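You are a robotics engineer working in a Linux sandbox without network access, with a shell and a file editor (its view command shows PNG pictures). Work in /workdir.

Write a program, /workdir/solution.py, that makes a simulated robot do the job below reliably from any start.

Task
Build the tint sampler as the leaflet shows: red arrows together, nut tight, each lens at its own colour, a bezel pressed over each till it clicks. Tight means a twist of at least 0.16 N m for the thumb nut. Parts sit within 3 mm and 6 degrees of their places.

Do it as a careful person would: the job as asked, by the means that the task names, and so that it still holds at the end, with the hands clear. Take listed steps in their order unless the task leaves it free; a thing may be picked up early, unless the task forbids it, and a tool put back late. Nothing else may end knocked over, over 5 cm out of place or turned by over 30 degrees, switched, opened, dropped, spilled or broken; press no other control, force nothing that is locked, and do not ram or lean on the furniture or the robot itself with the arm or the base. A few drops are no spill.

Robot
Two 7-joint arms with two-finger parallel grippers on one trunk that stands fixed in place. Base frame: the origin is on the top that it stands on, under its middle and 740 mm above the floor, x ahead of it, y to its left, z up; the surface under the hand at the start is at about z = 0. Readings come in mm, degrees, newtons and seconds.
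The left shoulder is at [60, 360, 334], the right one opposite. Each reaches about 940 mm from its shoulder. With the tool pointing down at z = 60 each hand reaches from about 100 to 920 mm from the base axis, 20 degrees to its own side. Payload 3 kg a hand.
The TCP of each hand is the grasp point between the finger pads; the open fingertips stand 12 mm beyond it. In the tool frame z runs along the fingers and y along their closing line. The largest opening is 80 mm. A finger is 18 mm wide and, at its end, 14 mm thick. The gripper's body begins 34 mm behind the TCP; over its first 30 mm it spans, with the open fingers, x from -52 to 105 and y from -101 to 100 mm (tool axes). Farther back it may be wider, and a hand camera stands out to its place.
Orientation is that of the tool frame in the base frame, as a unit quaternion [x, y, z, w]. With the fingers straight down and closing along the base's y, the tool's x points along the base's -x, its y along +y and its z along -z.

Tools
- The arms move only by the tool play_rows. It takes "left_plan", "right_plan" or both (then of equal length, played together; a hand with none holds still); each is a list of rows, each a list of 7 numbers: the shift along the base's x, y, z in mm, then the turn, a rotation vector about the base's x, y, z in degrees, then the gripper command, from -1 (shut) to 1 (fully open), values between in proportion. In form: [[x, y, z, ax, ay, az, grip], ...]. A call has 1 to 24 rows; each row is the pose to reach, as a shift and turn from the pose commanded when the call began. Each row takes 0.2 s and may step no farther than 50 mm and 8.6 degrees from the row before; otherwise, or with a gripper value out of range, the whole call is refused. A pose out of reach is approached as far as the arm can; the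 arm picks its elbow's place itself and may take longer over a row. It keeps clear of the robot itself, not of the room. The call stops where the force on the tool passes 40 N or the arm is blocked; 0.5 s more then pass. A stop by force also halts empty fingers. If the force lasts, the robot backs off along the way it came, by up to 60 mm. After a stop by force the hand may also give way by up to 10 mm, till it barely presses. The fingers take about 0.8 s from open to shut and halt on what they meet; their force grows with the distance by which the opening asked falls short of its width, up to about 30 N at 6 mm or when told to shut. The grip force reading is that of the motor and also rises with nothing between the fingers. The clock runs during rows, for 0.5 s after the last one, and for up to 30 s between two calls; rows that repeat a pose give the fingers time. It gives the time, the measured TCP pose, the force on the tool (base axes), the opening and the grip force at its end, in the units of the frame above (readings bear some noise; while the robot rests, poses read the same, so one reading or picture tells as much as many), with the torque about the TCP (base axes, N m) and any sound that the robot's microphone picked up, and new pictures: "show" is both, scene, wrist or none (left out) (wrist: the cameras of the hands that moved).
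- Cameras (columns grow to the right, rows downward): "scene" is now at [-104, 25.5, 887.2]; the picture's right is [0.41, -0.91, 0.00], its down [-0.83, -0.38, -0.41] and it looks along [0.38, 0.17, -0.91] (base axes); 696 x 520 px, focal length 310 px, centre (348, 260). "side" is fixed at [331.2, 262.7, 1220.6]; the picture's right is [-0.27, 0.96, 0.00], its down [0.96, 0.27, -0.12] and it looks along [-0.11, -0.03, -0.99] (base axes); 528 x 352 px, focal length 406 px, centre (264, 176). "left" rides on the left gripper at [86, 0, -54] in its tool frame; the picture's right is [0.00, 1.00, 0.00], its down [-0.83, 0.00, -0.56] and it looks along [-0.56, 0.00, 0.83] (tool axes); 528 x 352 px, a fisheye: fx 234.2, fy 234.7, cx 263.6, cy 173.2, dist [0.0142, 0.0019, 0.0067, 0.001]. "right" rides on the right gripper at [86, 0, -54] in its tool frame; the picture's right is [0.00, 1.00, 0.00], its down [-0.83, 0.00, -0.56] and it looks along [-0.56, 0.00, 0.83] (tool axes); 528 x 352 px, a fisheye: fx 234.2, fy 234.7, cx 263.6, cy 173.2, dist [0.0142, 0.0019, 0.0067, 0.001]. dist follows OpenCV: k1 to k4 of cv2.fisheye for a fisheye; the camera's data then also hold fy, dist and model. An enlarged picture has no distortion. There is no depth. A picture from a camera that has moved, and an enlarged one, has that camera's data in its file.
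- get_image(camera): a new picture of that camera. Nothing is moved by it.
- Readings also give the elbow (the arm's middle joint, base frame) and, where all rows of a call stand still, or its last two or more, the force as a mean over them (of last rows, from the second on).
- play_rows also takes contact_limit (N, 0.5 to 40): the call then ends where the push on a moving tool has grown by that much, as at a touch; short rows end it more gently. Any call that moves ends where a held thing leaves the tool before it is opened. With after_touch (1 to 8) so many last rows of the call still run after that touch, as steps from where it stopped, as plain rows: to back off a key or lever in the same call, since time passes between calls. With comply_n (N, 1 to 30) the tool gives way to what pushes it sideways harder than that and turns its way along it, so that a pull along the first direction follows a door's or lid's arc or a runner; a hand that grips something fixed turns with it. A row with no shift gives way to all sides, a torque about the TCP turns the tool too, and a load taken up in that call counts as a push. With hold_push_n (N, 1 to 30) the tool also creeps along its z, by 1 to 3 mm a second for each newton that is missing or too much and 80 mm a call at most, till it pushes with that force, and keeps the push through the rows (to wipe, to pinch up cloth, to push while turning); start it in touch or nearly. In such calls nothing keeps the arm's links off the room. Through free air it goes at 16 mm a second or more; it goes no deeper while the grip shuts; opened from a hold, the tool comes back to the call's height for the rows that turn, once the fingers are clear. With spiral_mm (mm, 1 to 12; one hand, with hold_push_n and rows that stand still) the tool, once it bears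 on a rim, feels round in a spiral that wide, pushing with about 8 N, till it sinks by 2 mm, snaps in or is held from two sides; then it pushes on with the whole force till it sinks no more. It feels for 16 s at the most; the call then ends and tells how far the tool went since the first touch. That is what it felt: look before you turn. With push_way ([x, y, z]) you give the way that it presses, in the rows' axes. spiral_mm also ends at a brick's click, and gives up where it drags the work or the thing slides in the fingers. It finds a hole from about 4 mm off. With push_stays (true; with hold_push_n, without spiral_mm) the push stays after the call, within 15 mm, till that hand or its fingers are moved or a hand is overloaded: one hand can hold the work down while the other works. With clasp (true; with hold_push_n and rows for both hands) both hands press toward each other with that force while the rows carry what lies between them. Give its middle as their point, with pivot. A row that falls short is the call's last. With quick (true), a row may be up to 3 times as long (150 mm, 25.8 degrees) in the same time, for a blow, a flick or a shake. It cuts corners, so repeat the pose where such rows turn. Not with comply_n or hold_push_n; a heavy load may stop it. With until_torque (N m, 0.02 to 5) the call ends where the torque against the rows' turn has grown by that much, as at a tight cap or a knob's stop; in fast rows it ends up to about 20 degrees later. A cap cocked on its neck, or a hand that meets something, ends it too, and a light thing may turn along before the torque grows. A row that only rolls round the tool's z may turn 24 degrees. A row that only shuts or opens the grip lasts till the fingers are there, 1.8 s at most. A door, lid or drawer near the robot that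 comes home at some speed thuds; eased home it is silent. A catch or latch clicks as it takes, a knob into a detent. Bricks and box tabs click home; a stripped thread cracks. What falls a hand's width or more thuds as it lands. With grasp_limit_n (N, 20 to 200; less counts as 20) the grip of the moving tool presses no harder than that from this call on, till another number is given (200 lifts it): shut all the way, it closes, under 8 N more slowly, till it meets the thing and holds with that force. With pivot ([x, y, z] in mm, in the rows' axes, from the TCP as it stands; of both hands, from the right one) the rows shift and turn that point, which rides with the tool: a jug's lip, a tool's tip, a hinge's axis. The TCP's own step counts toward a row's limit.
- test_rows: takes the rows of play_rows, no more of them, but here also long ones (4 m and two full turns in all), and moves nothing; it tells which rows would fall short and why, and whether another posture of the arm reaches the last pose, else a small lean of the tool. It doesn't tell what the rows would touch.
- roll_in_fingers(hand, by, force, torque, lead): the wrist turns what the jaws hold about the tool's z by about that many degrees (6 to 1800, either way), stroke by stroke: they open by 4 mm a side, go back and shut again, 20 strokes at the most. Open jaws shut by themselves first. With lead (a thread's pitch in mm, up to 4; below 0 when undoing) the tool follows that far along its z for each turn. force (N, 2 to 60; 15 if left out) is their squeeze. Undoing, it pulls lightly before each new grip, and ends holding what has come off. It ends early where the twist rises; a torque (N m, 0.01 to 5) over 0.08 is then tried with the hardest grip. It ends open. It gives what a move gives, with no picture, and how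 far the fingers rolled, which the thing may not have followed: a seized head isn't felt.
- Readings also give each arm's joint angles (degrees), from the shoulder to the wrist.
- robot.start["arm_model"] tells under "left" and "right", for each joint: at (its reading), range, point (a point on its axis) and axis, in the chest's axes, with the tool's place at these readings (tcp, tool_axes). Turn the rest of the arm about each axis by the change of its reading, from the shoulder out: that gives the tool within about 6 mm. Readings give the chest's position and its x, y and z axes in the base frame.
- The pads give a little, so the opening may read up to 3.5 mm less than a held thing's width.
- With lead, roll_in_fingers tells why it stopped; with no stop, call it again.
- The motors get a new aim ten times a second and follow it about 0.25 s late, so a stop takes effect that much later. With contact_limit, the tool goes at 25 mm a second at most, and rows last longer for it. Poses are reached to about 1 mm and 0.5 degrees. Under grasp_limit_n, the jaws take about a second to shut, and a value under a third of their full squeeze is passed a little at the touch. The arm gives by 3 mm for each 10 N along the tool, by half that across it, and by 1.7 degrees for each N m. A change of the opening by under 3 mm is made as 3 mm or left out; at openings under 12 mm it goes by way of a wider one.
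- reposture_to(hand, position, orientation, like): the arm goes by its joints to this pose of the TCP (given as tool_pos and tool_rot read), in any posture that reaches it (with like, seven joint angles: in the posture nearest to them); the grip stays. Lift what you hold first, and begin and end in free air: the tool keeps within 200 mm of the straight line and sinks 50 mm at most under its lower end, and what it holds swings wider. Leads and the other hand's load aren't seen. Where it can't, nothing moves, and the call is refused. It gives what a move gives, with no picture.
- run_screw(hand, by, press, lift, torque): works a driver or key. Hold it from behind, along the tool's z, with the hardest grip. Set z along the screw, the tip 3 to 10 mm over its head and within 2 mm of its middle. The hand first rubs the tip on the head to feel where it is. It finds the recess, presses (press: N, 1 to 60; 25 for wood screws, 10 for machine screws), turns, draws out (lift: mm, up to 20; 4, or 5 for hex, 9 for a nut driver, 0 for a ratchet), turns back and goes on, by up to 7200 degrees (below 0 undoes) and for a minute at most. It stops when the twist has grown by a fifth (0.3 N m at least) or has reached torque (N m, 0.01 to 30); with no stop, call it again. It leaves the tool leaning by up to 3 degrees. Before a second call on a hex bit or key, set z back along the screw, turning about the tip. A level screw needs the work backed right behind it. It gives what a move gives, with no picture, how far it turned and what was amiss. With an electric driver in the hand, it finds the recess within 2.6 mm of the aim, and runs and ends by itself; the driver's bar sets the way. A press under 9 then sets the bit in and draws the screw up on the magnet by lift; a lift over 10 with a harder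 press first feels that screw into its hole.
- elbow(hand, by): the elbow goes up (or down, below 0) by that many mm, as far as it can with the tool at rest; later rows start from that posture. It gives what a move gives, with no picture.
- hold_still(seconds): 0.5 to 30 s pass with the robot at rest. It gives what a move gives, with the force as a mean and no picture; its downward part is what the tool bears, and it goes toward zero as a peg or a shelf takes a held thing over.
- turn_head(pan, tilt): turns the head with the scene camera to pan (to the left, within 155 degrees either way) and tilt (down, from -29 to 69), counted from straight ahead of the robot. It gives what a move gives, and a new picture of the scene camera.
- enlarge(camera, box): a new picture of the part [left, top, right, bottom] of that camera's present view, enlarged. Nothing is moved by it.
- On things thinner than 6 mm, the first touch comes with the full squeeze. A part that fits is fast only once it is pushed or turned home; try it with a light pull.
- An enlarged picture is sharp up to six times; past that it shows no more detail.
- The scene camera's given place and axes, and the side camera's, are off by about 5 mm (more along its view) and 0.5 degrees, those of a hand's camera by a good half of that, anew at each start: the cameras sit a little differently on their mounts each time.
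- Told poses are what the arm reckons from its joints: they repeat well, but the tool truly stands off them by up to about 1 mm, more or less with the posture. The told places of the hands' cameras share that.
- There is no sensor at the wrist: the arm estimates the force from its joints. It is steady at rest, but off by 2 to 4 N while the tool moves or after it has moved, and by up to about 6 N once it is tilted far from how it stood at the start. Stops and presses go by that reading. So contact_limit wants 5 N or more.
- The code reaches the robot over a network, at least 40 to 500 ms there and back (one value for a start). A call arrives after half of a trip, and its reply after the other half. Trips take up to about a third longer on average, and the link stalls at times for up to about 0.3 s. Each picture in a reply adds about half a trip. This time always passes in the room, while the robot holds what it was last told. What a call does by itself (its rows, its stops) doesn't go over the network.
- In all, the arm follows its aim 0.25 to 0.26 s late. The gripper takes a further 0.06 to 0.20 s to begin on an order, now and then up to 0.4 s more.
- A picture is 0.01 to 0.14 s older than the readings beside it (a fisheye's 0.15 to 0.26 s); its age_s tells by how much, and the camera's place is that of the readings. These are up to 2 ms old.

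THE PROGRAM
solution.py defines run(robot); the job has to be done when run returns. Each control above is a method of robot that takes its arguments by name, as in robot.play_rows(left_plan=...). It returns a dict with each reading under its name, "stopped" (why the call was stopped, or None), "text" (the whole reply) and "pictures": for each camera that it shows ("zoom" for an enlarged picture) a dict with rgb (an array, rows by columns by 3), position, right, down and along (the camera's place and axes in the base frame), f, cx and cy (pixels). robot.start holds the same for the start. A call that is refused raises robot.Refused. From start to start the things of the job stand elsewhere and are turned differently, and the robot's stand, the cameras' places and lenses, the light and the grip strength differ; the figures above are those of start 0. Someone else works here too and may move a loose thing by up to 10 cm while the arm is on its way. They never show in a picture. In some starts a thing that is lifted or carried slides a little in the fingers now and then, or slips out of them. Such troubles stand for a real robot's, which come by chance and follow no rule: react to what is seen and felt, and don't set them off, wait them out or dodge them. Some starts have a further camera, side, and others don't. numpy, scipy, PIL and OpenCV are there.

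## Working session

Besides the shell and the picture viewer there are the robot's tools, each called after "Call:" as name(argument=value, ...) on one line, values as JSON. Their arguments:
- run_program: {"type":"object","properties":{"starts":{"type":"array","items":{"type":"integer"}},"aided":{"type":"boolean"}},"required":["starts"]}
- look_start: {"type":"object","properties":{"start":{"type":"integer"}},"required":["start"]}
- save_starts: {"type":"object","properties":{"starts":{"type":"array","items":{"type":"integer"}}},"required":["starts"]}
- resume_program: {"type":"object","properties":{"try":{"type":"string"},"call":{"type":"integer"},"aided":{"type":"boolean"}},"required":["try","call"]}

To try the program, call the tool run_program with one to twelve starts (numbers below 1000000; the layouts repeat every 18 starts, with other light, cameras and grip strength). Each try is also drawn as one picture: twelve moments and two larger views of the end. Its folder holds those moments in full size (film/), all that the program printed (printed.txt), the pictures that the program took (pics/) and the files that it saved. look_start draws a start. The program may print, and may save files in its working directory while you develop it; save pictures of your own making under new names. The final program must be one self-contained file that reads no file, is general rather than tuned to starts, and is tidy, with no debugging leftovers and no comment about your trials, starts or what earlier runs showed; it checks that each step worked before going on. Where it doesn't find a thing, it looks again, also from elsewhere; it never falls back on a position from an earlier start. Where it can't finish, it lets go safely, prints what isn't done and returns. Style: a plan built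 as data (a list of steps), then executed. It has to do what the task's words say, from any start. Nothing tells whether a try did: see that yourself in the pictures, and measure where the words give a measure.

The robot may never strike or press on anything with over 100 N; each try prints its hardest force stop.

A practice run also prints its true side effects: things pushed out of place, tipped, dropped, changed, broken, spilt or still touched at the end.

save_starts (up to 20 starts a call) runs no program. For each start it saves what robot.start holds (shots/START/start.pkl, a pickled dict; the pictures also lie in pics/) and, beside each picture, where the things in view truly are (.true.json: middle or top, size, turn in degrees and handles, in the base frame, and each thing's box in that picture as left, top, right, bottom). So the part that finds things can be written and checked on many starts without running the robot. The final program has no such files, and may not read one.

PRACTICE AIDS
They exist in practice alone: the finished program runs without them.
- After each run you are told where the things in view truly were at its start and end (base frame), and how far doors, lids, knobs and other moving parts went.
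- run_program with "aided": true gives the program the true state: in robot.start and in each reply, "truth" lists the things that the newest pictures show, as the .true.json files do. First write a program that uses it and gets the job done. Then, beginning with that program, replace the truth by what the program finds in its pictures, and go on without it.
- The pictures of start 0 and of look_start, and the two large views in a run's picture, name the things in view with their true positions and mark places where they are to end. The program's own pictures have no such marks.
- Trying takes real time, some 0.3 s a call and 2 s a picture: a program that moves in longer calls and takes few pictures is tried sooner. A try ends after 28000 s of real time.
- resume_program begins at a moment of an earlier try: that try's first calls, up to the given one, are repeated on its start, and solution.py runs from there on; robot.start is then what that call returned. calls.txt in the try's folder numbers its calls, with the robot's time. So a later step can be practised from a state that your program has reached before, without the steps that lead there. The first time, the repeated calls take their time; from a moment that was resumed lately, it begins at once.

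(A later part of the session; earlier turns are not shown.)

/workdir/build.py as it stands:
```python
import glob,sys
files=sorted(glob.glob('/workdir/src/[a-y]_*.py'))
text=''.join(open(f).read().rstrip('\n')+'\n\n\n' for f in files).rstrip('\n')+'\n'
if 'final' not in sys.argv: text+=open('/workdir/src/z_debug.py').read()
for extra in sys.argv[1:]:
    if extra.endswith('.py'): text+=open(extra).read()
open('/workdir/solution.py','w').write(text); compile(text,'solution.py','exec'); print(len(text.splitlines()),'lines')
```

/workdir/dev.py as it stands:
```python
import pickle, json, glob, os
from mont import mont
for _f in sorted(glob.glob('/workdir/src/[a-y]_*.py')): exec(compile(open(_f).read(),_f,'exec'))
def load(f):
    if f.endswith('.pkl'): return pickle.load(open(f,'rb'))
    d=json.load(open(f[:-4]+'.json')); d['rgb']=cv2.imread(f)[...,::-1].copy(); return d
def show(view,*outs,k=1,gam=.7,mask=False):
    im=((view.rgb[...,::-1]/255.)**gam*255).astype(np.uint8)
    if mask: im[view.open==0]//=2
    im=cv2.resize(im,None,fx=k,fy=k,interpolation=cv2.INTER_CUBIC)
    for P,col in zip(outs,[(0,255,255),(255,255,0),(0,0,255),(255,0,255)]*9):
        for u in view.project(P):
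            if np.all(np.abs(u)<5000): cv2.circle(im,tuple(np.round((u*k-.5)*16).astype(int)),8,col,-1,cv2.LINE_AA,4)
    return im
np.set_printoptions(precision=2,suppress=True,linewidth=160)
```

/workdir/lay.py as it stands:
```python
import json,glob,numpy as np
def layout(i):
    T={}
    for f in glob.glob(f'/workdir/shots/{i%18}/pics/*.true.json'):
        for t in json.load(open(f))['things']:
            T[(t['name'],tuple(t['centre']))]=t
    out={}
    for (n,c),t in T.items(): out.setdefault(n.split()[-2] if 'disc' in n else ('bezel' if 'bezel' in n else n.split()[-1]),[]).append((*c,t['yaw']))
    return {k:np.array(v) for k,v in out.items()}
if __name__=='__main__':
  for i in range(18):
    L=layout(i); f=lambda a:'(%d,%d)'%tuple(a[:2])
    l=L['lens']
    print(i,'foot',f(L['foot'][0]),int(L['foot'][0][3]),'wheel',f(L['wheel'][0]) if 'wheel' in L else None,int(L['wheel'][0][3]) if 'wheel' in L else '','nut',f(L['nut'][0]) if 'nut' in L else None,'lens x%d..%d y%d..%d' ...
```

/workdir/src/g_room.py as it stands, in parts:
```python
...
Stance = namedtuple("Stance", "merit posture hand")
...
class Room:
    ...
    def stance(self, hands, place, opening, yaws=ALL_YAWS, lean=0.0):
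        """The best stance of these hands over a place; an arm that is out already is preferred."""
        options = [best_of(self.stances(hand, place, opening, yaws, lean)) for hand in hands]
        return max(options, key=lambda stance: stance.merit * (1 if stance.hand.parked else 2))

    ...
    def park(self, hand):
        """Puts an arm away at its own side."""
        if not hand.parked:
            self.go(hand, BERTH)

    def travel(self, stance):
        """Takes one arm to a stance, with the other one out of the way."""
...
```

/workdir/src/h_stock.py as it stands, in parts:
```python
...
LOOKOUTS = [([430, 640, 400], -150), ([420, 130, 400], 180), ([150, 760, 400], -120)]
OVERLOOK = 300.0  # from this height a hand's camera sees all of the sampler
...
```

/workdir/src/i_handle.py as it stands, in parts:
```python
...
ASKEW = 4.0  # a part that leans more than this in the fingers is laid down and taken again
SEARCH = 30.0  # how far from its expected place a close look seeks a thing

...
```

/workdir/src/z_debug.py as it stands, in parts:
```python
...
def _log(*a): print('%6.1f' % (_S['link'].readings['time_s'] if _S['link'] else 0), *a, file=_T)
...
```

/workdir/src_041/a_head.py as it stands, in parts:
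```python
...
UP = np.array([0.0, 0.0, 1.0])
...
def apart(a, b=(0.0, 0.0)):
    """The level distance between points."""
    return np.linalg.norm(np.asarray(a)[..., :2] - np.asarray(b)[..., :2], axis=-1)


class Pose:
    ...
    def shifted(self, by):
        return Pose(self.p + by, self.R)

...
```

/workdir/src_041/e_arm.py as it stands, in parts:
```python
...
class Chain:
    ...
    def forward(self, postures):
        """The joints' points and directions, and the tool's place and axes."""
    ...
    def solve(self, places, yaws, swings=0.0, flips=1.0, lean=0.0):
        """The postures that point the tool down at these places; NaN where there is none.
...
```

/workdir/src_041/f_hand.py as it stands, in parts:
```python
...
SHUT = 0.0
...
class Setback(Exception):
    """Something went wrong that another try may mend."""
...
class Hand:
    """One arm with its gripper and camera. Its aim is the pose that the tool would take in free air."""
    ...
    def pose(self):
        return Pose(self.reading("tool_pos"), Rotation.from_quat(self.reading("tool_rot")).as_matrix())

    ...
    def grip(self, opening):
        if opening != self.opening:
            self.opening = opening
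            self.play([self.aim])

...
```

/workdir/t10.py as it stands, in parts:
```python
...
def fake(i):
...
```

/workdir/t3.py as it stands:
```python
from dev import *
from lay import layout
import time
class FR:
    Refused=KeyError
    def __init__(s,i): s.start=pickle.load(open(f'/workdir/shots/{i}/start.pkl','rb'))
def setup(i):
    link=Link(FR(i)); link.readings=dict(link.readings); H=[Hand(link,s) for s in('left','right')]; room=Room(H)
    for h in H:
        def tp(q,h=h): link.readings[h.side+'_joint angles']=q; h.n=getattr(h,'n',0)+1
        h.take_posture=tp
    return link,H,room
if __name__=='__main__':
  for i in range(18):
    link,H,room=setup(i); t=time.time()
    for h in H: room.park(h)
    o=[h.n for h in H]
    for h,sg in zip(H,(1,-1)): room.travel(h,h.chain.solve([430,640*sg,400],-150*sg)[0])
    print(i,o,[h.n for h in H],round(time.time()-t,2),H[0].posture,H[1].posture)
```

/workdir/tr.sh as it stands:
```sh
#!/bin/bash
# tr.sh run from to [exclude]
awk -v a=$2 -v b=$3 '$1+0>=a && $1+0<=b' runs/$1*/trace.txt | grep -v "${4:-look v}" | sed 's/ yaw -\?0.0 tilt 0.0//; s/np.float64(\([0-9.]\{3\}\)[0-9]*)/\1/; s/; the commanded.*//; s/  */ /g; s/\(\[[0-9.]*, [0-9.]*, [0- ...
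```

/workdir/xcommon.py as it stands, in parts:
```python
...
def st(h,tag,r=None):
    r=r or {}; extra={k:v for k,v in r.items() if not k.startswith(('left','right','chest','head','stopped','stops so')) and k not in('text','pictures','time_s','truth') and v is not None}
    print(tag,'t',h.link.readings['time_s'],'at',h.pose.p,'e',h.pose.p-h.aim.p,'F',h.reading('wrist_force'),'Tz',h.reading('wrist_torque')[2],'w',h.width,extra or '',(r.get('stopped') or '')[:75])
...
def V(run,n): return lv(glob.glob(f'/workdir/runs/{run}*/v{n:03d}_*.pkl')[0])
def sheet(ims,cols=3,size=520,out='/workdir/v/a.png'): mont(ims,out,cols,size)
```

```bash
cd /workdir; sed -i 's/^SEARCH = 30.0/SEARCH = 35.0/' src/i_handle.py; cat t10.py | cut -c1-220
```

```text
exec(open('xcommon.py').read())
from lay import layout
from t3 import FR
import time,sys
BZ=json.load(open('bezels.json'))
ORDER=[3,2,1,0,7,6,5,4]
def fake(i):
    job=Job(FR(i)); job.link.readings=dict(job.link.readings); L=layout(i); st=job.stock
    for h in job.hands:
        def tp(q,h=h):
            r=job.link.readings; r[h.side+'_joint angles']=q; _,_,p,R=h.chain.forward(q[None]); r[h.side+'_tool_pos']=p[0]; r[h.side+'_tool_rot']=Rotation.from_matrix(R[0]).as_quat(); h.n=getattr(h,'n',0)+1; h.aim=h.pose
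        h.take_posture=tp
        p=np.array([*h.pose.p[:2],max(333,h.pose.p[2])]); reach=(p-h.chain.shoulder)*[1,1,0]
        p=p+unit(reach)*min(440-apart(reach),0)
        tp(h.chain.solve(p,h.yaw)[0])
    for h in job.hands: job.room.park(h)
    pic=job.link.readings['pictures']['scene']; job.room.leaflet=find_leaflet(View(pic,told_camera(pic))).pose
    lv_=lambda r,z:level([r[0],r[1],z],r[3]-90 if len(r)>3 else 0)
    st.foot.pose=lv_(L['foot'][0],0); st.wheel.pose=lv_(L['wheel'][0],0); st.nut.pose=lv_(L['nut'][0],0)
    for t,r in zip(st.lenses.values(),L['lens']): t.pose=lv_(r,20); job.room.things.append(Thing('peg',pose=lv_(r,0)))
    for t,r in zip(st.bezels,BZ[str(i)]): t.pose=lv_(r,0)
    return job
def one(i):
    job=fake(i); st,H,room=job.stock,job.handler,job.room; out=['park%s'%[h.n for h in job.hands]]; t0=time.time()
    def do(things,seat,tries=0):
        thing,take,direct=H.choose(things,seat); h=take.hand; h.n=0; tag='%s%s%.0f'%(thing.kind[0],h.side[0].upper(),take.merit)
        try:
            room.travel(take); h.load=thing; g=grasp_point(thing.kind,thing.pose); h.hold=Pose(g,h.pose.R).inverse()@thing.pose
            job.link.readings[h.side+'_width']=GRIPS[thing.kind].width
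            if direct:
                s=H.over(h,seat,[seat.yaw+h.yaw-thing.pose.yaw]) if thing.kind=='wheel' else H.over(h,seat)
                out.append(tag+'/%.0f'%s.merit); H.carry(s)
                if h.n>3: out[-1]+='(%d)'%h.n
            else: out.append(tag+'/RELAY%s'%thing.pose.p[:2].round()+'lean'*(h.lean>5))
        except Setback as e:
            out.append(tag+' FAIL[%s %s]'%(thing.pose.p.round(),e))
            if tries<8: h.load=None; return do(things,seat,tries+1)
        h.load=None; thing.pose=seat; return thing
    def ts(yaw):
        if abs(wrap(st.wheel.pose.yaw-yaw))>10: out.append('TURN%.0f'%wrap(yaw-job.home)); st.move_sampler(level(st.wheel.pose.p,yaw))
    job.turn_sampler=ts
    try: H.visit=None; s=H.stance(H.hands,[*st.foot.pose.p[:2],HOVER],80,st.foot.pose.yaw + grid([-70, 70], range(-45, 46, 15)).sum(1)); out.append('visit%.0f'%s.merit); room.travel(s)
    except Setback as e: out.append('FAIL visit %s'%e)
    W=st.foot.pose.shifted(22*UP); do([st.wheel],W); st.fit(st.wheel,Pose([0,0,0])); st.fit(st.foot,Pose(-22*UP)); job.home=W.yaw
    do([st.nut],W.shifted(32*UP)); st.fit(st.nut,Pose(24*UP))
    for h in job.hands:
        s,span=room.swivel(h,W.p+48*UP,44); out.append('sw%.0f:%d'%(s.merit,span))
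    for k,t in zip(ORDER,st.lenses.values()):
        if t.pose:
            job.bring_within_reach('lens',Pose(POCKETS[k])); do([t],st.wheel.pose@Pose(POCKETS[k])); st.fit(t,Pose(POCKETS[k]))
    B=[b for b in st.bezels if b.pose]
    for k in ORDER[:len(B)]:
        job.bring_within_reach('bezel',Pose(POCKETS[k])); b=do(B,st.wheel.pose@Pose(POCKETS[k])); B.remove(b); st.fit(b,Pose(POCKETS[k]))
    job.turn_sampler_back()
    try: job.stand_clear()
    except Setback as e: out.append('FAIL end')
    import re
    keep=[o for o in out if not re.fullmatch(r'\w\w(1[2-9]|[23]\d)/(1[2-9]|[23]\d)',o)]
    return '%d %.0fs '%(i,time.time()-t0)+' '.join(keep)
if __name__=='__main__':
    from multiprocessing import Pool
    for r in Pool().imap(one,list(map(int,sys.argv[1:])) or range(18)): print(r,flush=True)
```

```bash
cd /workdir; sed -i 's/H.stance(H.hands/room.stance(H.hands/' t10.py; cat > t36.py <<'E'
from t10 import *
for i in range(18):
    job=fake(i); st,room=job.stock,job.room; st.wheel.pose=st.foot.pose.shifted(22*UP)
    s=room.stance(room.hands,st.foot.pose(OVERLOOK*UP),80); o=[]
    try:
        room.travel(s); o.append(s.hand.n); room.park(s.hand)
    except Setback as e: o.append(e)
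    for place,yaw in LOOKOUTS:
        for hand in sorted(room.hands,key=lambda hand:-hand.outward*room.leaflet.p[1]):
            try: room.travel(Stance(1,hand.chain.solve(np.multiply(place,[1,hand.outward,1]),yaw*hand.outward)[0],hand))
            except Setback as e: o.append((place,str(e)))
    print(i,s.hand.side,'%.1f'%s.merit,o,end=' | ')
E
python t36.py
cat > x5.py <<'E'


# ---- fault injection: drop the load now and then
_rng = np.random.default_rng(int(abs(1000 * time_seed)) if (time_seed := 0) else None)
def _drop_tp(h, q, *s, o=Hand.take_posture):
    job = _S['job']; end = h.chain.forward(q[None])[2][0]
    if h.load and not s and h.load.kind != 'wheel' and _S.get('drops', 0) < 9 and apart(end, job.stock.foot.pose.p) < 100 and end[2] < 100 and _rng.random() < 0.3:
        _S['drops'] = _S.get('drops', 0) + 1
        a = h.posture; shares = np.linspace(0.1, 1, 40); P = h.chain.forward(a + shares[:, None] * (q - a))[2]
        near = np.flatnonzero(apart(P, job.stock.foot.pose.p) < (135 if _rng.random() < 0.65 else 900))
        o(h, a + shares[_rng.choice(near)] * (q - a))
        _log('  DROP', h.load.name, h.pose.p.round(), 'from sampler %.0f' % apart(h.pose.p, job.stock.foot.pose.p))
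        h.grip(h.width + 14); h.link('hold_still', seconds=1.0); h.grip(SHUT)
        raise Setback('dropped on purpose')
    o(h, q, *s)
Hand.take_posture = _drop_tp
E
python build.py x5.py
```

```text
0 right 30.0 [5] | 1 left 30.4 [5] | 2 left 30.4 [5] | 3 left 30.4 [5] | 4 left 30.4 [5] | 5 left 30.4 [5] | 6 left 30.4 [5] | 7 left 30.4 [5] | 8 right 30.0 [6] | 9 left 30.0 [5] | 10 left 30.6 [5] | 11 left 30.4 [5] | 12 left 30.1 [5] | 13 left 30.3 [5] | 14 left 30.4 [5] | 15 right 30.0 [5] | 16 left 30.4 [5] | 17 left 30.4 [5] | 1843 lines
```

Call:
run_program(starts=[1010,1011,1013,1015,1017,1024])

```text
start 1010: the program ran to its end; ended at 2263 s after 1541 calls; force stops 0; side effects: none; picture: runs/042_start1010/film.png
truly, at the start (base frame, mm): sampler foot middle [340.0, 180.0, 29.0], turned -90.0 degrees; lens wheel middle [403.0, 507.0, 12.0], turned 179.0 degrees; tinted lens disc middle [300.0, -85.0, 23.0], turned -90.0 degrees; tinted lens disc middle [227.0, -151.0, 23.0], turned -88.0 degrees; tinted lens disc middle [301.0, -226.0, 23.0], turned -88.0 degrees; tinted lens disc middle [238.0, -11.0, 23.0], turned -113.0 degrees; tinted lens disc middle [227.0, -228.0, 23.0], turned -94.0 degrees; tinted lens disc middle [296.0, -158.0, 23.0], turned -81.0 degrees; tinted lens disc middle [230.0, -85.0, 23.0], turned -99.0 degrees; tinted lens disc middle [300.0, -15.0, 23.0], turned -90.0 degrees; thumb nut middle [455.0, 336.0, 8.0], turned -85.0 degrees; bezel ring middle [399.0, 6.0, 5.0], turned -5.0 degrees; bezel ring middle [129.0, 68.0, 5.0], turned -114.0 degrees; bezel ring middle [401.0, -324.0, 5.0], turned 94.0 degrees; bezel ring middle [399.0, -107.0, 5.0], turned 165.0 degrees; bezel ring middle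 [490.0, -15.0, 5.0], turned 155.0 degrees
truly, at the end (base frame, mm): sampler foot middle [339.0, 181.0, 29.0], turned -90.0 degrees; lens wheel middle [339.0, 181.0, 34.0], turned -92.0 degrees; tinted lens disc middle [264.0, 153.0, 29.0], turned -151.0 degrees; tinted lens disc middle [306.0, 108.0, 29.0], turned 76.0 degrees; tinted lens disc middle [367.0, 106.0, 29.0], turned 100.0 degrees; tinted lens disc middle [411.0, 149.0, 29.0], turned 51.0 degrees; tinted lens disc middle [413.0, 209.0, 29.0], turned 175.0 degrees; tinted lens disc middle [371.0, 254.0, 29.0], turned 174.0 degrees; tinted lens disc middle [310.0, 256.0, 29.0], turned -46.0 degrees; tinted lens disc middle [266.0, 214.0, 29.0], turned 60.0 degrees; thumb nut middle [339.0, 181.0, 54.0], turned 127.0 degrees; bezel ring middle [264.0, 153.0, 31.0], turned -3.0 degrees; bezel ring middle [310.0, 256.0, 31.0], turned -88.0 degrees; bezel ring middle [372.0, 254.0, 31.0], turned 54.0 degrees; bezel ring middle [306.0, 108.0, 31.0], turned -63.0 degrees; bezel ring middle [367.0, 106.0, 31.0], turned 179.0 degrees
seat the orange lens: dropped on purpose
seat the orange lens: the right arm did not reach its posture: stopped (right hand): the held thing left the tool; the commanded pose is now the measured one
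seat the purple lens: the right arm did not reach its posture: stopped (right hand): the held thing left the tool; the commanded pose is now the measured one
press a bezel over the pink lens: dropped on purpose
press a bezel over the blue lens: dropped on purpose
press a bezel over the blue lens: the bezel did not click
press a bezel over the green lens: the bezel is not where it was
press a bezel over the green lens: the bezel is not where it was
press a bezel over the green lens: the bezel is not where it was
press a bezel over the green lens: the bezel is not where it was
press a bezel over the green lens: the bezel is not where it was
press a bezel over the green lens: the bezel is not where it was
press a bezel over the green lens: the bezel is not where it was
press a bezel over the green lens: the bezel is not where it was
press a bezel over the green lens: the bezel is not where it was
press a bezel over the green lens: the bezel is not where it was
press a bezel over the green lens: the bezel is not where it was
press a bezel over the green lens: the bezel is not where it was
Not done: press a bezel over the green lens; leave the sampler facing as it did

start 1011: the program ran to its end; ended at 1601 s after 948 calls; force stops 0; side effects: none; picture: runs/042_start1011/film.png
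truly, at the start (base frame, mm): sampler foot middle [340.0, 180.0, 29.0], turned -90.0 degrees; lens wheel middle [262.0, 570.0, 12.0], turned 131.0 degrees; tinted lens disc middle [293.0, -89.0, 23.0], turned -94.0 degrees; tinted lens disc middle [230.0, -155.0, 23.0], turned -90.0 degrees; tinted lens disc middle [300.0, -225.0, 23.0], turned -90.0 degrees; tinted lens disc middle [236.0, -16.0, 23.0], turned -87.0 degrees; tinted lens disc middle [230.0, -225.0, 23.0], turned -90.0 degrees; tinted lens disc middle [308.0, -148.0, 23.0], turned -90.0 degrees; tinted lens disc middle [230.0, -85.0, 23.0], turned -90.0 degrees; tinted lens disc middle [294.0, -23.0, 23.0], turned -93.0 degrees; thumb nut middle [499.0, 396.0, 8.0], turned -46.0 degrees; bezel ring middle [385.0, -328.0, 5.0], turned 53.0 degrees; bezel ring middle [99.0, 175.0, 5.0], turned 147.0 degrees; bezel ring middle [490.0, -354.0, 5.0], turned -98.0 degrees; bezel ring middle [116.0, -160.0, 5.0], turned -95.0 degrees; bezel ring middle [416.0, -11.0, 5.0], turned 13.0 degrees
truly, at the end (base frame, mm): sampler foot middle [339.0, 180.0, 29.0], turned -90.0 degrees; lens wheel middle [340.0, 180.0, 34.0], turned -90.0 degrees; tinted lens disc middle [293.0, -89.0, 23.0], turned -94.0 degrees; tinted lens disc middle [309.0, 109.0, 30.0], turned 78.0 degrees; tinted lens disc middle [370.0, 106.0, 29.0], turned 135.0 degrees; tinted lens disc middle [414.0, 150.0, 29.0], turned -154.0 degrees; tinted lens disc middle [230.0, -225.0, 23.0], turned -90.0 degrees; tinted lens disc middle [308.0, -148.0, 23.0], turned -90.0 degrees; tinted lens disc middle [230.0, -85.0, 23.0], turned -90.0 degrees; tinted lens disc middle [294.0, -23.0, 23.0], turned -93.0 degrees; thumb nut middle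 [339.0, 180.0, 54.0], turned 24.0 degrees; bezel ring middle [385.0, -328.0, 5.0], turned 53.0 degrees; bezel ring middle [99.0, 175.0, 5.0], turned 147.0 degrees; bezel ring middle [490.0, -354.0, 5.0], turned -98.0 degrees; bezel ring middle [116.0, -160.0, 5.0], turned -95.0 degrees; bezel ring middle [416.0, -11.0, 5.0], turned 13.0 degrees
seat the yellow lens: dropped on purpose
seat the brown lens: dropped on purpose
seat the brown lens: the brown lens is not where it was
seat the brown lens: the brown lens is not where it was
seat the brown lens: the brown lens is not where it was
seat the brown lens: the brown lens is not where it was
seat the brown lens: the brown lens is not where it was
seat the brown lens: this is the grey lens
seat the brown lens: the brown lens is not where it was
seat the brown lens: reposture_to was refused: it found no way there; nothing moved
seat the brown lens: reposture_to was refused: it found no way there; nothing moved
seat the brown lens: the brown lens is not where it was
seat the brown lens: the brown lens is not where it was
Not done: seat the brown lens; seat the grey lens; seat the pink lens; seat the purple lens; seat the blue lens; seat the green lens; press a bezel over the yellow lens; press a bezel over the orange lens; press a bezel over the brown lens; press a bezel over the grey lens; press a bezel over the pink lens; press a bezel over the purple lens; press a bezel over the blue lens; press a bezel over the green lens; leave the sampler facing as it did

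start 1013: the program ran to its end; ended at 2023 s after 1309 calls; force stops 0; side effects: none; picture: runs/042_start1013/film.png
truly, at the start (base frame, mm): sampler foot middle [362.0, 161.0, 29.0], turned -93.0 degrees; lens wheel middle [317.0, 513.0, 12.0], turned -170.0 degrees; tinted lens disc middle [294.0, -83.0, 23.0], turned -96.0 degrees; tinted lens disc middle [231.0, -158.0, 23.0], turned -95.0 degrees; tinted lens disc middle [296.0, -220.0, 23.0], turned -89.0 degrees; tinted lens disc middle [230.0, -15.0, 23.0], turned -90.0 degrees; tinted lens disc middle [225.0, -229.0, 23.0], turned -90.0 degrees; tinted lens disc middle [300.0, -155.0, 23.0], turned -90.0 degrees; tinted lens disc middle [230.0, -85.0, 23.0], turned -90.0 degrees; tinted lens disc middle [296.0, -18.0, 23.0], turned -89.0 degrees; thumb nut middle [415.0, 344.0, 8.0], turned -40.0 degrees; bezel ring middle [123.0, -99.0, 5.0], turned -69.0 degrees; bezel ring middle [116.0, 167.0, 5.0], turned -168.0 degrees; bezel ring middle [370.0, -44.0, 5.0], turned -175.0 degrees; bezel ring middle [577.0, -223.0, 5.0], turned -63.0 degrees; bezel ring middle [450.0, -38.0, 5.0], turned 171.0 degrees
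truly, at the end (base frame, mm): sampler foot middle [360.0, 154.0, 29.0], turned -93.0 degrees; lens wheel middle [360.0, 154.0, 34.0], turned -90.0 degrees; tinted lens disc middle [286.0, 122.0, 29.0], turned 24.0 degrees; tinted lens disc middle [330.0, 79.0, 29.0], turned -110.0 degrees; tinted lens disc middle [391.0, 80.0, 29.0], turned 106.0 degrees; tinted lens disc middle [434.0, 123.0, 29.0], turned -122.0 degrees; tinted lens disc middle [434.0, 184.0, 29.0], turned -45.0 degrees; tinted lens disc middle [391.0, 227.0, 29.0], turned -106.0 degrees; tinted lens disc middle [330.0, 228.0, 29.0], turned -61.0 degrees; tinted lens disc middle [287.0, 184.0, 29.0], turned -104.0 degrees; thumb nut middle [360.0, 154.0, 54.0], turned -103.0 degrees; bezel ring middle [123.0, -99.0, 5.0], turned -69.0 degrees; bezel ring middle [282.0, 123.0, 40.0], turned -63.0 degrees; bezel ring middle [370.0, -44.0, 5.0], turned -175.0 degrees; bezel ring middle [311.0, 128.0, 34.0], turned 66.0 degrees; bezel ring middle [434.0, 123.0, 31.0], turned -119.0 degrees
screw the thumb nut tight: dropped on purpose
seat the yellow lens: dropped on purpose
seat the yellow lens: the yellow lens lies at its seat
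seat the yellow lens: the yellow lens is not in its pocket
seat the brown lens: dropped on purpose
press a bezel over the grey lens: dropped on purpose
press a bezel over the grey lens: the bezel did not click
press a bezel over the grey lens: dropped on purpose
press a bezel over the grey lens: the bezel is not where it was
press a bezel over the grey lens: dropped on purpose
press a bezel over the grey lens: the bezel did not click
press a bezel over the grey lens: the bezel does not go over the rim
press a bezel over the grey lens: dropped on purpose
press a bezel over the grey lens: the bezel did not click
press a bezel over the grey lens: the bezel does not go over the rim
press a bezel over the grey lens: dropped on purpose
press a bezel over the grey lens: the bezel did not click
Not done: press a bezel over the grey lens; press a bezel over the pink lens; press a bezel over the purple lens; press a bezel over the blue lens; press a bezel over the green lens; leave the sampler facing as it did

start 1015: the program ran to its end; ended at 3037 s after 1857 calls; force stops 0; side effects: none; picture: runs/042_start1015/film.png
truly, at the start (base frame, mm): sampler foot middle [393.0, 170.0, 29.0], turned 90.0 degrees; lens wheel middle [273.0, 563.0, 12.0], turned 17.0 degrees; tinted lens disc middle [295.0, -79.0, 23.0], turned -89.0 degrees; tinted lens disc middle [238.0, -149.0, 23.0], turned -86.0 degrees; tinted lens disc middle [300.0, -225.0, 23.0], turned -90.0 degrees; tinted lens disc middle [234.0, -10.0, 23.0], turned -95.0 degrees; tinted lens disc middle [234.0, -226.0, 23.0], turned -105.0 degrees; tinted lens disc middle [306.0, -152.0, 23.0], turned -92.0 degrees; tinted lens disc middle [223.0, -86.0, 23.0], turned -89.0 degrees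; tinted lens disc middle [305.0, -14.0, 23.0], turned -88.0 degrees; thumb nut middle [489.0, 484.0, 8.0], turned 23.0 degrees; bezel ring middle [375.0, 0.0, 5.0], turned -90.0 degrees; bezel ring middle [195.0, 184.0, 5.0], turned 103.0 degrees; bezel ring middle [412.0, -90.0, 5.0], turned 119.0 degrees; bezel ring middle [94.0, -165.0, 5.0], turned 93.0 degrees; bezel ring middle [629.0, -211.0, 5.0], turned -156.0 degrees
truly, at the end (base frame, mm): sampler foot middle [393.0, 170.0, 29.0], turned 83.0 degrees; lens wheel middle [393.0, 170.0, 34.0], turned 82.0 degrees; tinted lens disc middle [470.0, 190.0, 29.0], turned 24.0 degrees; tinted lens disc middle [433.0, 239.0, 29.0], turned -14.0 degrees; tinted lens disc middle [372.0, 247.0, 29.0], turned -67.0 degrees; tinted lens disc middle [324.0, 210.0, 29.0], turned -57.0 degrees; tinted lens disc middle [315.0, 149.0, 29.0], turned 128.0 degrees; tinted lens disc middle [353.0, 100.0, 29.0], turned -128.0 degrees; tinted lens disc middle [413.0, 92.0, 29.0], turned -155.0 degrees; tinted lens disc middle [462.0, 130.0, 29.0], turned -19.0 degrees; thumb nut middle [393.0, 170.0, 54.0], turned 151.0 degrees; bezel ring middle [375.0, 0.0, 5.0], turned -90.0 degrees; bezel ring middle [372.0, 247.0, 31.0], turned 51.0 degrees; bezel ring middle [470.0, 190.0, 31.0], turned -41.0 degrees; bezel ring middle [433.0, 239.0, 31.0], turned -69.0 degrees; bezel ring middle [527.0, 189.0, 19.0], turned -24.0 degrees
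seat the blue lens: the left arm did not reach its posture: stopped (left hand): the held thing left the tool; the commanded pose is now the measured one
seat the blue lens: the blue lens is not in its pocket
press a bezel over the yellow lens: dropped on purpose
press a bezel over the yellow lens: dropped on purpose
press a bezel over the yellow lens: the bezel did not click
press a bezel over the yellow lens: dropped on purpose
press a bezel over the yellow lens: dropped on purpose
press a bezel over the yellow lens: the right arm did not reach its posture: stopped (right hand): the held thing left the tool; the commanded pose is now the measured one
press a bezel over the yellow lens: dropped on purpose
press a bezel over the brown lens: dropped on purpose
press a bezel over the pink lens: dropped on purpose
press a bezel over the pink lens: the bezel is not where it was
press a bezel over the pink lens: the bezel is not where it was
press a bezel over the pink lens: the bezel is not where it was
press a bezel over the pink lens: the bezel is not where it was
press a bezel over the pink lens: the bezel is not where it was
press a bezel over the pink lens: the bezel is not where it was
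press a bezel over the pink lens: the bezel is not where it was
press a bezel over the pink lens: the bezel is not where it was
press a bezel over the pink lens: the bezel is not where it was
press a bezel over the pink lens: the bezel is not where it was
press a bezel over the pink lens: the bezel is not where it was
Not done: press a bezel over the pink lens; press a bezel over the purple lens; press a bezel over the blue lens; press a bezel over the green lens; leave the sampler facing as it did

start 1017: the program ran to its end; ended at 560 s after 323 calls; force stops 0; side effects: none; picture: runs/042_start1017/film.png
truly, at the start (base frame, mm): sampler foot middle [290.0, -270.0, 29.0], turned -90.0 degrees; lens wheel middle [286.0, 71.0, 12.0], turned 87.0 degrees; tinted lens disc middle [253.0, -534.0, 23.0], turned -92.0 degrees; tinted lens disc middle [186.0, -600.0, 23.0], turned -83.0 degrees; tinted lens disc middle [250.0, -675.0, 23.0], turned -90.0 degrees; tinted lens disc middle [174.0, -458.0, 23.0], turned -91.0 degrees; tinted lens disc middle [180.0, -675.0, 23.0], turned -90.0 degrees; tinted lens disc middle [250.0, -605.0, 23.0], turned -90.0 degrees; tinted lens disc middle [184.0, -541.0, 23.0], turned -87.0 degrees; tinted lens disc middle [245.0, -465.0, 23.0], turned -97.0 degrees; thumb nut middle [482.0, -105.0, 8.0], turned 17.0 degrees; bezel ring middle [-1.0, -491.0, 5.0], turned -45.0 degrees; bezel ring middle [487.0, -507.0, 5.0], turned 173.0 degrees; bezel ring middle [42.0, -707.0, 5.0], turned 94.0 degrees; bezel ring middle [327.0, -476.0, 5.0], turned -61.0 degrees; bezel ring middle [411.0, -476.0, 5.0], turned -93.0 degrees
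truly, at the end (base frame, mm): sampler foot middle [290.0, -270.0, 29.0], turned -90.0 degrees; lens wheel middle [290.0, -270.0, 34.0], turned -92.0 degrees; tinted lens disc middle [253.0, -534.0, 23.0], turned -92.0 degrees; tinted lens disc middle [186.0, -600.0, 23.0], turned -83.0 degrees; tinted lens disc middle [250.0, -675.0, 23.0], turned -90.0 degrees; tinted lens disc middle [174.0, -458.0, 23.0], turned -91.0 degrees; tinted lens disc middle [180.0, -675.0, 23.0], turned -90.0 degrees; tinted lens disc middle [250.0, -605.0, 23.0], turned -90.0 degrees; tinted lens disc middle [184.0, -541.0, 23.0], turned -87.0 degrees; tinted lens disc middle [245.0, -465.0, 23.0], turned -97.0 degrees; thumb nut middle [290.0, -270.0, 54.0], turned -4.0 degrees; bezel ring middle [-1.0, -491.0, 5.0], turned -45.0 degrees; bezel ring middle [487.0, -507.0, 5.0], turned 173.0 degrees; bezel ring middle [42.0, -707.0, 5.0], turned 94.0 degrees; bezel ring middle [327.0, -476.0, 5.0], turned -61.0 degrees; bezel ring middle [411.0, -476.0, 5.0], turned -93.0 degrees
screw the thumb nut tight: the nut did not go onto the stud
screw the thumb nut tight: the right arm did not reach its posture: stopped (right hand): the held thing left the tool; the commanded pose is now the measured one
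screw the thumb nut tight: dropped on purpose
screw the thumb nut tight: the fingers met something beside the nut
screw the thumb nut tight: the fingers did not get the nut
screw the thumb nut tight: the fingers did not get the nut
screw the thumb nut tight: the fingers did not get the nut
screw the thumb nut tight: the fingers did not get the nut
screw the thumb nut tight: the fingers did not get the nut
screw the thumb nut tight: the fingers did not get the nut
screw the thumb nut tight: the fingers did not get the nut
screw the thumb nut tight: the fingers did not get the nut
Not done: screw the thumb nut tight; seat the yellow lens; seat the orange lens; seat the brown lens; seat the grey lens; seat the pink lens; seat the purple lens; seat the blue lens; seat the green lens; press a bezel over the yellow lens; press a bezel over the orange lens; press a bezel over the brown lens; press a bezel over the grey lens; press a bezel over the pink lens; press a bezel over the purple lens; press a bezel over the blue lens; press a bezel over the green lens; leave the sampler facing as it did

start 1024: the program ran to its end; ended at 476 s after 240 calls; force stops 0; side effects: none; picture: runs/042_start1024/film.png
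truly, at the start (base frame, mm): sampler foot middle [340.0, 180.0, 29.0], turned -90.0 degrees; lens wheel middle [369.0, 546.0, 12.0], turned -74.0 degrees; tinted lens disc middle [300.0, -85.0, 23.0], turned -90.0 degrees; tinted lens disc middle [223.0, -148.0, 23.0], turned -94.0 degrees; tinted lens disc middle [299.0, -229.0, 23.0], turned -94.0 degrees; tinted lens disc middle [230.0, -15.0, 23.0], turned -90.0 degrees; tinted lens disc middle [234.0, -228.0, 23.0], turned -93.0 degrees; tinted lens disc middle [295.0, -156.0, 23.0], turned -92.0 degrees; tinted lens disc middle [230.0, -85.0, 23.0], turned -90.0 degrees; tinted lens disc middle [303.0, -19.0, 23.0], turned -92.0 degrees; thumb nut middle [506.0, 244.0, 8.0], turned 2.0 degrees; bezel ring middle [380.0, -3.0, 5.0], turned -89.0 degrees; bezel ring middle [375.0, -80.0, 5.0], turned -90.0 degrees; bezel ring middle [398.0, -294.0, 5.0], turned -166.0 degrees; bezel ring middle [512.0, -153.0, 5.0], turned -73.0 degrees; bezel ring middle [621.0, -237.0, 5.0], turned -3.0 degrees
truly, at the end (base frame, mm): sampler foot middle [340.0, 180.0, 29.0], turned -90.0 degrees; lens wheel middle [340.0, 180.0, 34.0], turned -90.0 degrees; tinted lens disc middle [300.0, -85.0, 23.0], turned -90.0 degrees; tinted lens disc middle [223.0, -148.0, 23.0], turned -94.0 degrees; tinted lens disc middle [299.0, -229.0, 23.0], turned -94.0 degrees; tinted lens disc middle [230.0, -15.0, 23.0], turned -90.0 degrees; tinted lens disc middle [234.0, -228.0, 23.0], turned -93.0 degrees; tinted lens disc middle [295.0, -156.0, 23.0], turned -92.0 degrees; tinted lens disc middle [230.0, -85.0, 23.0], turned -90.0 degrees; tinted lens disc middle [303.0, -19.0, 23.0], turned -92.0 degrees; thumb nut middle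 [350.0, 128.0, 36.0], turned -70.0 degrees; bezel ring middle [380.0, -3.0, 5.0], turned -89.0 degrees; bezel ring middle [375.0, -80.0, 5.0], turned -90.0 degrees; bezel ring middle [398.0, -294.0, 5.0], turned -166.0 degrees; bezel ring middle [512.0, -153.0, 5.0], turned -73.0 degrees; bezel ring middle [621.0, -237.0, 5.0], turned -3.0 degrees
screw the thumb nut tight: dropped on purpose
screw the thumb nut tight: dropped on purpose
screw the thumb nut tight: the fingers met something beside the nut
screw the thumb nut tight: the nut leans
screw the thumb nut tight: the nut is not where it was
screw the thumb nut tight: the fingers met something beside the nut
screw the thumb nut tight: the nut leans
screw the thumb nut tight: the nut is not where it was
screw the thumb nut tight: the fingers met something beside the nut
screw the thumb nut tight: the nut leans
screw the thumb nut tight: the left hand has no room there
screw the thumb nut tight: the fingers met something beside the nut
Not done: screw the thumb nut tight; seat the yellow lens; seat the orange lens; seat the brown lens; seat the grey lens; seat the pink lens; seat the purple lens; seat the blue lens; seat the green lens; press a bezel over the yellow lens; press a bezel over the orange lens; press a bezel over the brown lens; press a bezel over the grey lens; press a bezel over the pink lens; press a bezel over the purple lens; press a bezel over the blue lens; press a bezel over the green lens; leave the sampler facing as it did
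```

```bash
cd /workdir; for s in 1017 1024; do echo "#### $s"; W=210 ./tr.sh 042_start$s 60 400 "look v\|travel\|round\|survey\|STEP" | head -42; done
```

```text
#### 1017
 76.1 sight foot [ 290.38 -270.98 0.28] yaw 179.8 tilt 0.0 was [ 292.3 -266.05 -0.34] [1.0] v001_foot
 84.1 sight wheel [285.64 72.47 0.54] yaw -3.3 tilt 0.1 was [286.15 75.07 0.4 ] [0.77, 0.77, 0.76] v002_wheel
 91.7 REFUSED reposture_to was refused: it found no way there; nothing moved call 56
 94.9 REFUSED reposture_to was refused: it found no way there; nothing moved call 57
 100.0 hold [-0.72 0.17 20.18] tilt 0.6 sup 0.82 w 33.1
 108.5 rock (27, -0.5) 0.84 xy [-0.55 0.48] F [-4.1 0.5 1. ] w 33.1
 110.9 sight wheel [ 290.59 -271.13 22.58] yaw -179.8 tilt 0.2 was [ 289.93 -270.6 23.12] [0.77, 0.77, 0.77] v004_wheel
 110.9 FIT wheel [0. 0. 0.] tilt 0.2
 110.9 FIT foot [ 0.25 -0.21 -0.3 ] tilt 0.0
 119.8 sight nut [ 481.9 -105.46 -0.99] was [482.87 -99.42 0. ] [0.86, 0.84, 0.39..] v005_nut
 127.8 REFUSED reposture_to was refused: it found no way there; nothing moved call 75
 131.1 REFUSED reposture_to was refused: it found no way there; nothing moved call 76
 138.2 hold [-0.84 0.17 15.02] tilt 0.8 sup 0.76 w 28.5
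 138.2 wheel [ 290.37 -271.18 23.2 ] yaw -179.8 tilt 0.0 sup 0.70
 144.1 ! call 83 play_rows stopped in row 16 (right hand): the force on the tool changed by as much as was asked
 144.1 rock (6, -1.5) 3.47 xy [0.02 0.13] F [-0.6 -1.6 0.4] w 28.1
 144.1 SETBACK the nut did not go onto the stud call 83
 147.5 REFUSED reposture_to was refused: it found no way there; nothing moved call 85
 147.5 REFUSED reposture_to was refused: it found no way there; nothing moved call 85
 157.4 ! call 90 play_rows stopped in row 7 (right hand): the force on the tool changed by as much as was asked
 162.2 sight nut [ 439.46 -160.65 -0.71] was [ 439.73 -159.43 0. ] [0.88, 0.88, 0.71..] v007_nut
 170.6 REFUSED reposture_to was refused: it found no way there; nothing moved call 99
 172.5 ! call 100 reposture_to stopped (right hand): the held thing left the tool
 172.5 SETBACK the right arm did not reach its posture: stopped (right hand): the held thing left the tool
 172.5 LEG right [27.0, 10.0, 1.0, 151.0, -1.0, 20.0, -16.0] [-10.0, 11.0, 39.0, 151.0, 77.0, -4.0, -81.0] nut
 172.5 LEG right [27.0, 10.0, 1.0, 151.0, -1.0, 20.0, -16.0] [-47.0, 12.0, 78.0, 151.0, 155.0, -28.0, -146.0] nut
 178.7 sight foot [ 287.53 -268.55 -0.08] yaw -179.6 tilt 0.0 was [ 290.37 -271.18 1.2 ] [1.0] v008_foot
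 178.7 wheel [ 288.37 -268.81 22.86] yaw -180.0 tilt 0.0 sup 0.85
 178.7 inspect [('foot', 2.0, 288.0, -269.0, 1.0), ('lens', 0.62, 286.0, -270.0, 30.0)]
 216.9 sight nut [ 490.12 -117.92 -4.44] yaw -0.0 tilt 1.4 was [ 487.33 -116.56 0. ] [0.78, 0.42, 0.32..] v009_nut
 230.9 DROP nut [ 410. -221. 129.] from sampler 131
 231.9 ! call 134 play_rows None thud
 234.9 SETBACK dropped on purpose call 136
 240.5 sight foot [ 292.85 -270.15 0.03] yaw -180.0 tilt 0.0 was [ 288.37 -268.81 0.86] [1.0] v010_foot
 240.5 wheel [ 293.09 -270.2 22.98] yaw 180.0 tilt 0.0 sup 0.87
 240.5 inspect [('foot', 2.0, 293.0, -270.0, 1.0), ('lens', 0.6, 295.0, -268.0, 30.0)]
 276.0 sight nut [ 447.64 -197.16 -4.17] was [ 448.6 -196.28 0. ] [0.83, 0.68, 0.28..] v011_nut
 281.7 ! call 165 play_rows stopped in row 7 (right hand): the force on the tool changed by as much as was asked
 281.7 SETBACK the fingers met something beside the nut call 165
 285.2 sight nut [ 447.68 -196.69 -4.43] was [ 447.64 -197.16 -4.17] [0.81, 0.69, 0.41..] v012_nut
 293.6 REFUSED reposture_to was refused: it found no way there; nothing moved call 172
 297.8 REFUSED reposture_to was refused: it found no way there; nothing moved call 173
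#### 1024
 71.0 hold [-0.39 0.16 19.85] tilt 0.3 sup 0.79 w 33.7
 80.2 rock (27, -0.5) 0.10 xy [-0.37 -0.56] F [-4. -3.1 0.4] w 33.7
 83.3 sight wheel [340.49 180.2 22.86] yaw 179.9 tilt 0.1 was [340.43 180.14 22.95] [0.76, 0.76, 0.76] v004_wheel
 83.3 FIT wheel [0. 0. 0.] tilt 0.1
 83.3 FIT foot [-0.21 -0.46 -0.01] tilt 0.0
 88.8 sight nut [506.42 244.63 -1.11] was [504.28 242.37 0. ] [0.86, 0.86, 0.52..] v005_nut
 101.4 DROP nut [417. 186. 118.] from sampler 77
 106.0 SETBACK dropped on purpose call 54
 111.3 sight foot [340.5 181.6 -0.14] yaw 179.9 tilt 0.0 was [340.53 180.21 0.86] [1.0] v006_foot
 111.3 wheel [340.93 181.63 22.9 ] yaw 179.8 tilt 0.0 sup 0.85
 111.3 inspect [('foot', 2.0, 341.0, 182.0, 1.0), ('nut', 0.91, 414.0, 182.0, 30.0), ('lens', 0.67, 343.0, 183.0, 30.0)]
 143.2 sight nut [415.95 180.83 25.96] was [413.94 181.63 30.4 ] [0.88, 0.88, 0.45..] v007_nut
 157.6 DROP nut [342. 166. 102.] from sampler 16
 162.3 SETBACK dropped on purpose call 85
 167.0 sight foot [340.32 180.73 0.71] yaw 179.8 tilt 0.0 was [340.93 181.63 0.9 ] [1.0] v008_foot
 167.0 wheel [340.52 180.65 23.06] yaw 180.0 tilt 0.0 sup 0.73
 167.0 inspect [('foot', 2.0, 341.0, 181.0, 1.0), ('nut', 0.85, 350.0, 125.0, 31.0), ('lens', 0.57, 338.0, 181.0, 31.0)]
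 201.0 sight nut [365.44 97.73 29.02] was [350.2 124.78 30.56] [0.47, 0.43, 0.61..] v009_nut
 206.9 ! call 107 play_rows stopped in row 6 (right hand): the force on the tool changed by as much as was asked
 206.9 SETBACK the fingers met something beside the nut call 107
 212.7 sight foot [340.71 179.97 0.83] yaw 179.7 tilt 0.0 was [340.52 180.65 1.06] [1.0] v010_foot
 212.7 wheel [340.95 180.22 23.22] yaw 179.9 tilt 0.0 sup 0.73
 212.7 inspect [('foot', 2.0, 341.0, 180.0, 1.0), ('nut', 0.8, 351.0, 124.0, 31.0), ('lens', 0.55, 342.0, 183.0, 31.0)]
 246.7 sight nut [312.71 100.02 25.2 ] yaw -179.8 tilt 8.6 was [350.64 123.6 30.72] [0.49, 0.59, 0.46..] v011_nut
 246.7 SETBACK the nut leans call 128
 253.1 sight nut [289.9 99.85 42.27] was [312.71 100.02 25.2 ] [0.51, 0.47, 0.61..] v012_nut
 260.4 SETBACK the nut is not where it was call 134
 271.3 sight foot [340.48 180.23 0.81] yaw 179.9 tilt 0.0 was [340.95 180.22 1.22] [1.0] v013_foot
 271.3 wheel [340.62 180.42 23.14] yaw -180.0 tilt 0.0 sup 0.72
 271.3 inspect [('foot', 2.0, 341.0, 180.0, 1.0), ('nut', 0.76, 351.0, 124.0, 31.0), ('lens', 0.56, 338.0, 180.0, 31.0)]
 305.2 sight nut [365.37 97.11 28.9 ] yaw -0.0 tilt 0.1 was [351.05 123.8 30.64] [0.59, 0.48, 0.61..] v014_nut
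 311.1 ! call 159 play_rows stopped in row 7 (right hand): the force on the tool changed by as much as was asked
 311.1 SETBACK the fingers met something beside the nut call 159
 317.8 sight nut [351.93 124.72 23.59] yaw 0.4 tilt 9.4 was [365.37 97.11 28.9 ] [0.51, 0.52, 0.46..] v015_nut
 317.8 SETBACK the nut leans call 164
 324.2 sight foot [340.36 180.05 0.82] yaw 179.8 tilt 0.0 was [340.62 180.42 1.14] [1.0] v016_foot
 324.2 wheel [340.78 180.28 23.12] yaw 180.0 tilt 0.0 sup 0.74
 324.2 inspect [('foot', 2.0, 341.0, 180.0, 1.0), ('nut', 0.84, 348.0, 126.0, 31.0), ('lens', 0.61, 339.0, 182.0, 31.0)]
 358.0 sight nut [313.95 92.49 40.13] yaw 0.0 tilt 1.6 was [348.23 125.89 30.62] [0.42, 0.58, 0.61..] v017_nut
 366.9 SETBACK the nut is not where it was call 187
 373.6 sight foot [340.13 179.78 0.91] yaw 180.0 tilt 0.0 was [340.78 180.28 1.12] [1.0] v018_foot
 373.6 wheel [340.62 179.96 23.22] yaw -180.0 tilt 0.0 sup 0.75
```

```bash
cd /workdir; python - <<'E'
exec(open('xcommon.py').read())
sheet([show(V('042_start1017',n)) for n in (5,9,11)]+[show(V('042_start1024',n)) for n in (7,9,15)],3,420)
E
for s in 1011; do echo "#### $s"; W=210 ./tr.sh 042_start$s 380 1000 "look v\|travel\|round\|survey\|tint\|wheel\|foot \[" | head -42; done
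```

```text
#### 1011
 381.9 REFUSED reposture_to was refused: it found no way there; nothing moved call 207
 381.9 REFUSED reposture_to was refused: it found no way there; nothing moved call 207
 389.3 hold [ 0.2 -0.08 12.63] tilt 0.1 sup 0.99 w 38.2
 396.7 rock (7, 1.0) 1.96 xy [0.4 0.51] F [-0.2 0. 2.7] w 38.2
 399.9 pocket [-0.06 0.23 0.2 ] 0.79 0.72 v023_pocket
 399.9 FIT orange lens [-0.03 0.54 2.48] tilt 0.0
 399.9 == STEP seat the brown lens call 218
 407.4 sight brown lens [ 230.42 -154.9 21.41] was [ 230.3 -154.07 20. ] [0.99, 0.98, 0.98] v024_lens
 413.9 REFUSED reposture_to was refused: it found no way there; nothing moved call 225
 418.4 DROP brown lens [321. 87. 92.] from sampler 95
 422.6 SETBACK dropped on purpose call 230
 427.3 inspect [('foot', 2.0, 339.0, 180.0, 1.0), ('lens', 0.62, 334.0, 180.0, 30.0)]
 538.2 sight brown lens [317.12 108.59 36.72] yaw -0.0 tilt 2.6 was [321.4 87.1 26. ] [0.69, 0.6, 0.67..] v026_lens
 544.6 SETBACK the brown lens is not where it was call 301
 553.1 inspect [('foot', 2.0, 339.0, 180.0, 1.0), ('lens', 0.64, 338.0, 178.0, 31.0)]
 664.1 sight brown lens [368.41 172.18 29.37] yaw -0.0 tilt 0.1 was [338.01 177.68 30.57] [0.42, 0.45, 0.4..] v028_lens
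 670.8 SETBACK the brown lens is not where it was call 374
 676.5 inspect [('foot', 2.0, 341.0, 180.0, 1.0), ('lens', 0.58, 344.0, 181.0, 31.0)]
 786.2 sight brown lens None was [268. 44. 20.] [0.3, 0.28, 0.33] v030_lens
 786.2 SETBACK the brown lens is not where it was call 443
 791.2 inspect [('foot', 2.0, 339.0, 181.0, 1.0), ('lens', 0.56, 336.0, 183.0, 30.0)]
 900.3 sight brown lens [311.97 187.35 29.26] was [336.44 182.7 30.43] [0.75, 0.39, 0.37..] v032_lens
 906.6 SETBACK the brown lens is not where it was call 513
 912.2 inspect [('foot', 2.0, 339.0, 181.0, 1.0), ('lens', 0.55, 335.0, 182.0, 31.0)]
```

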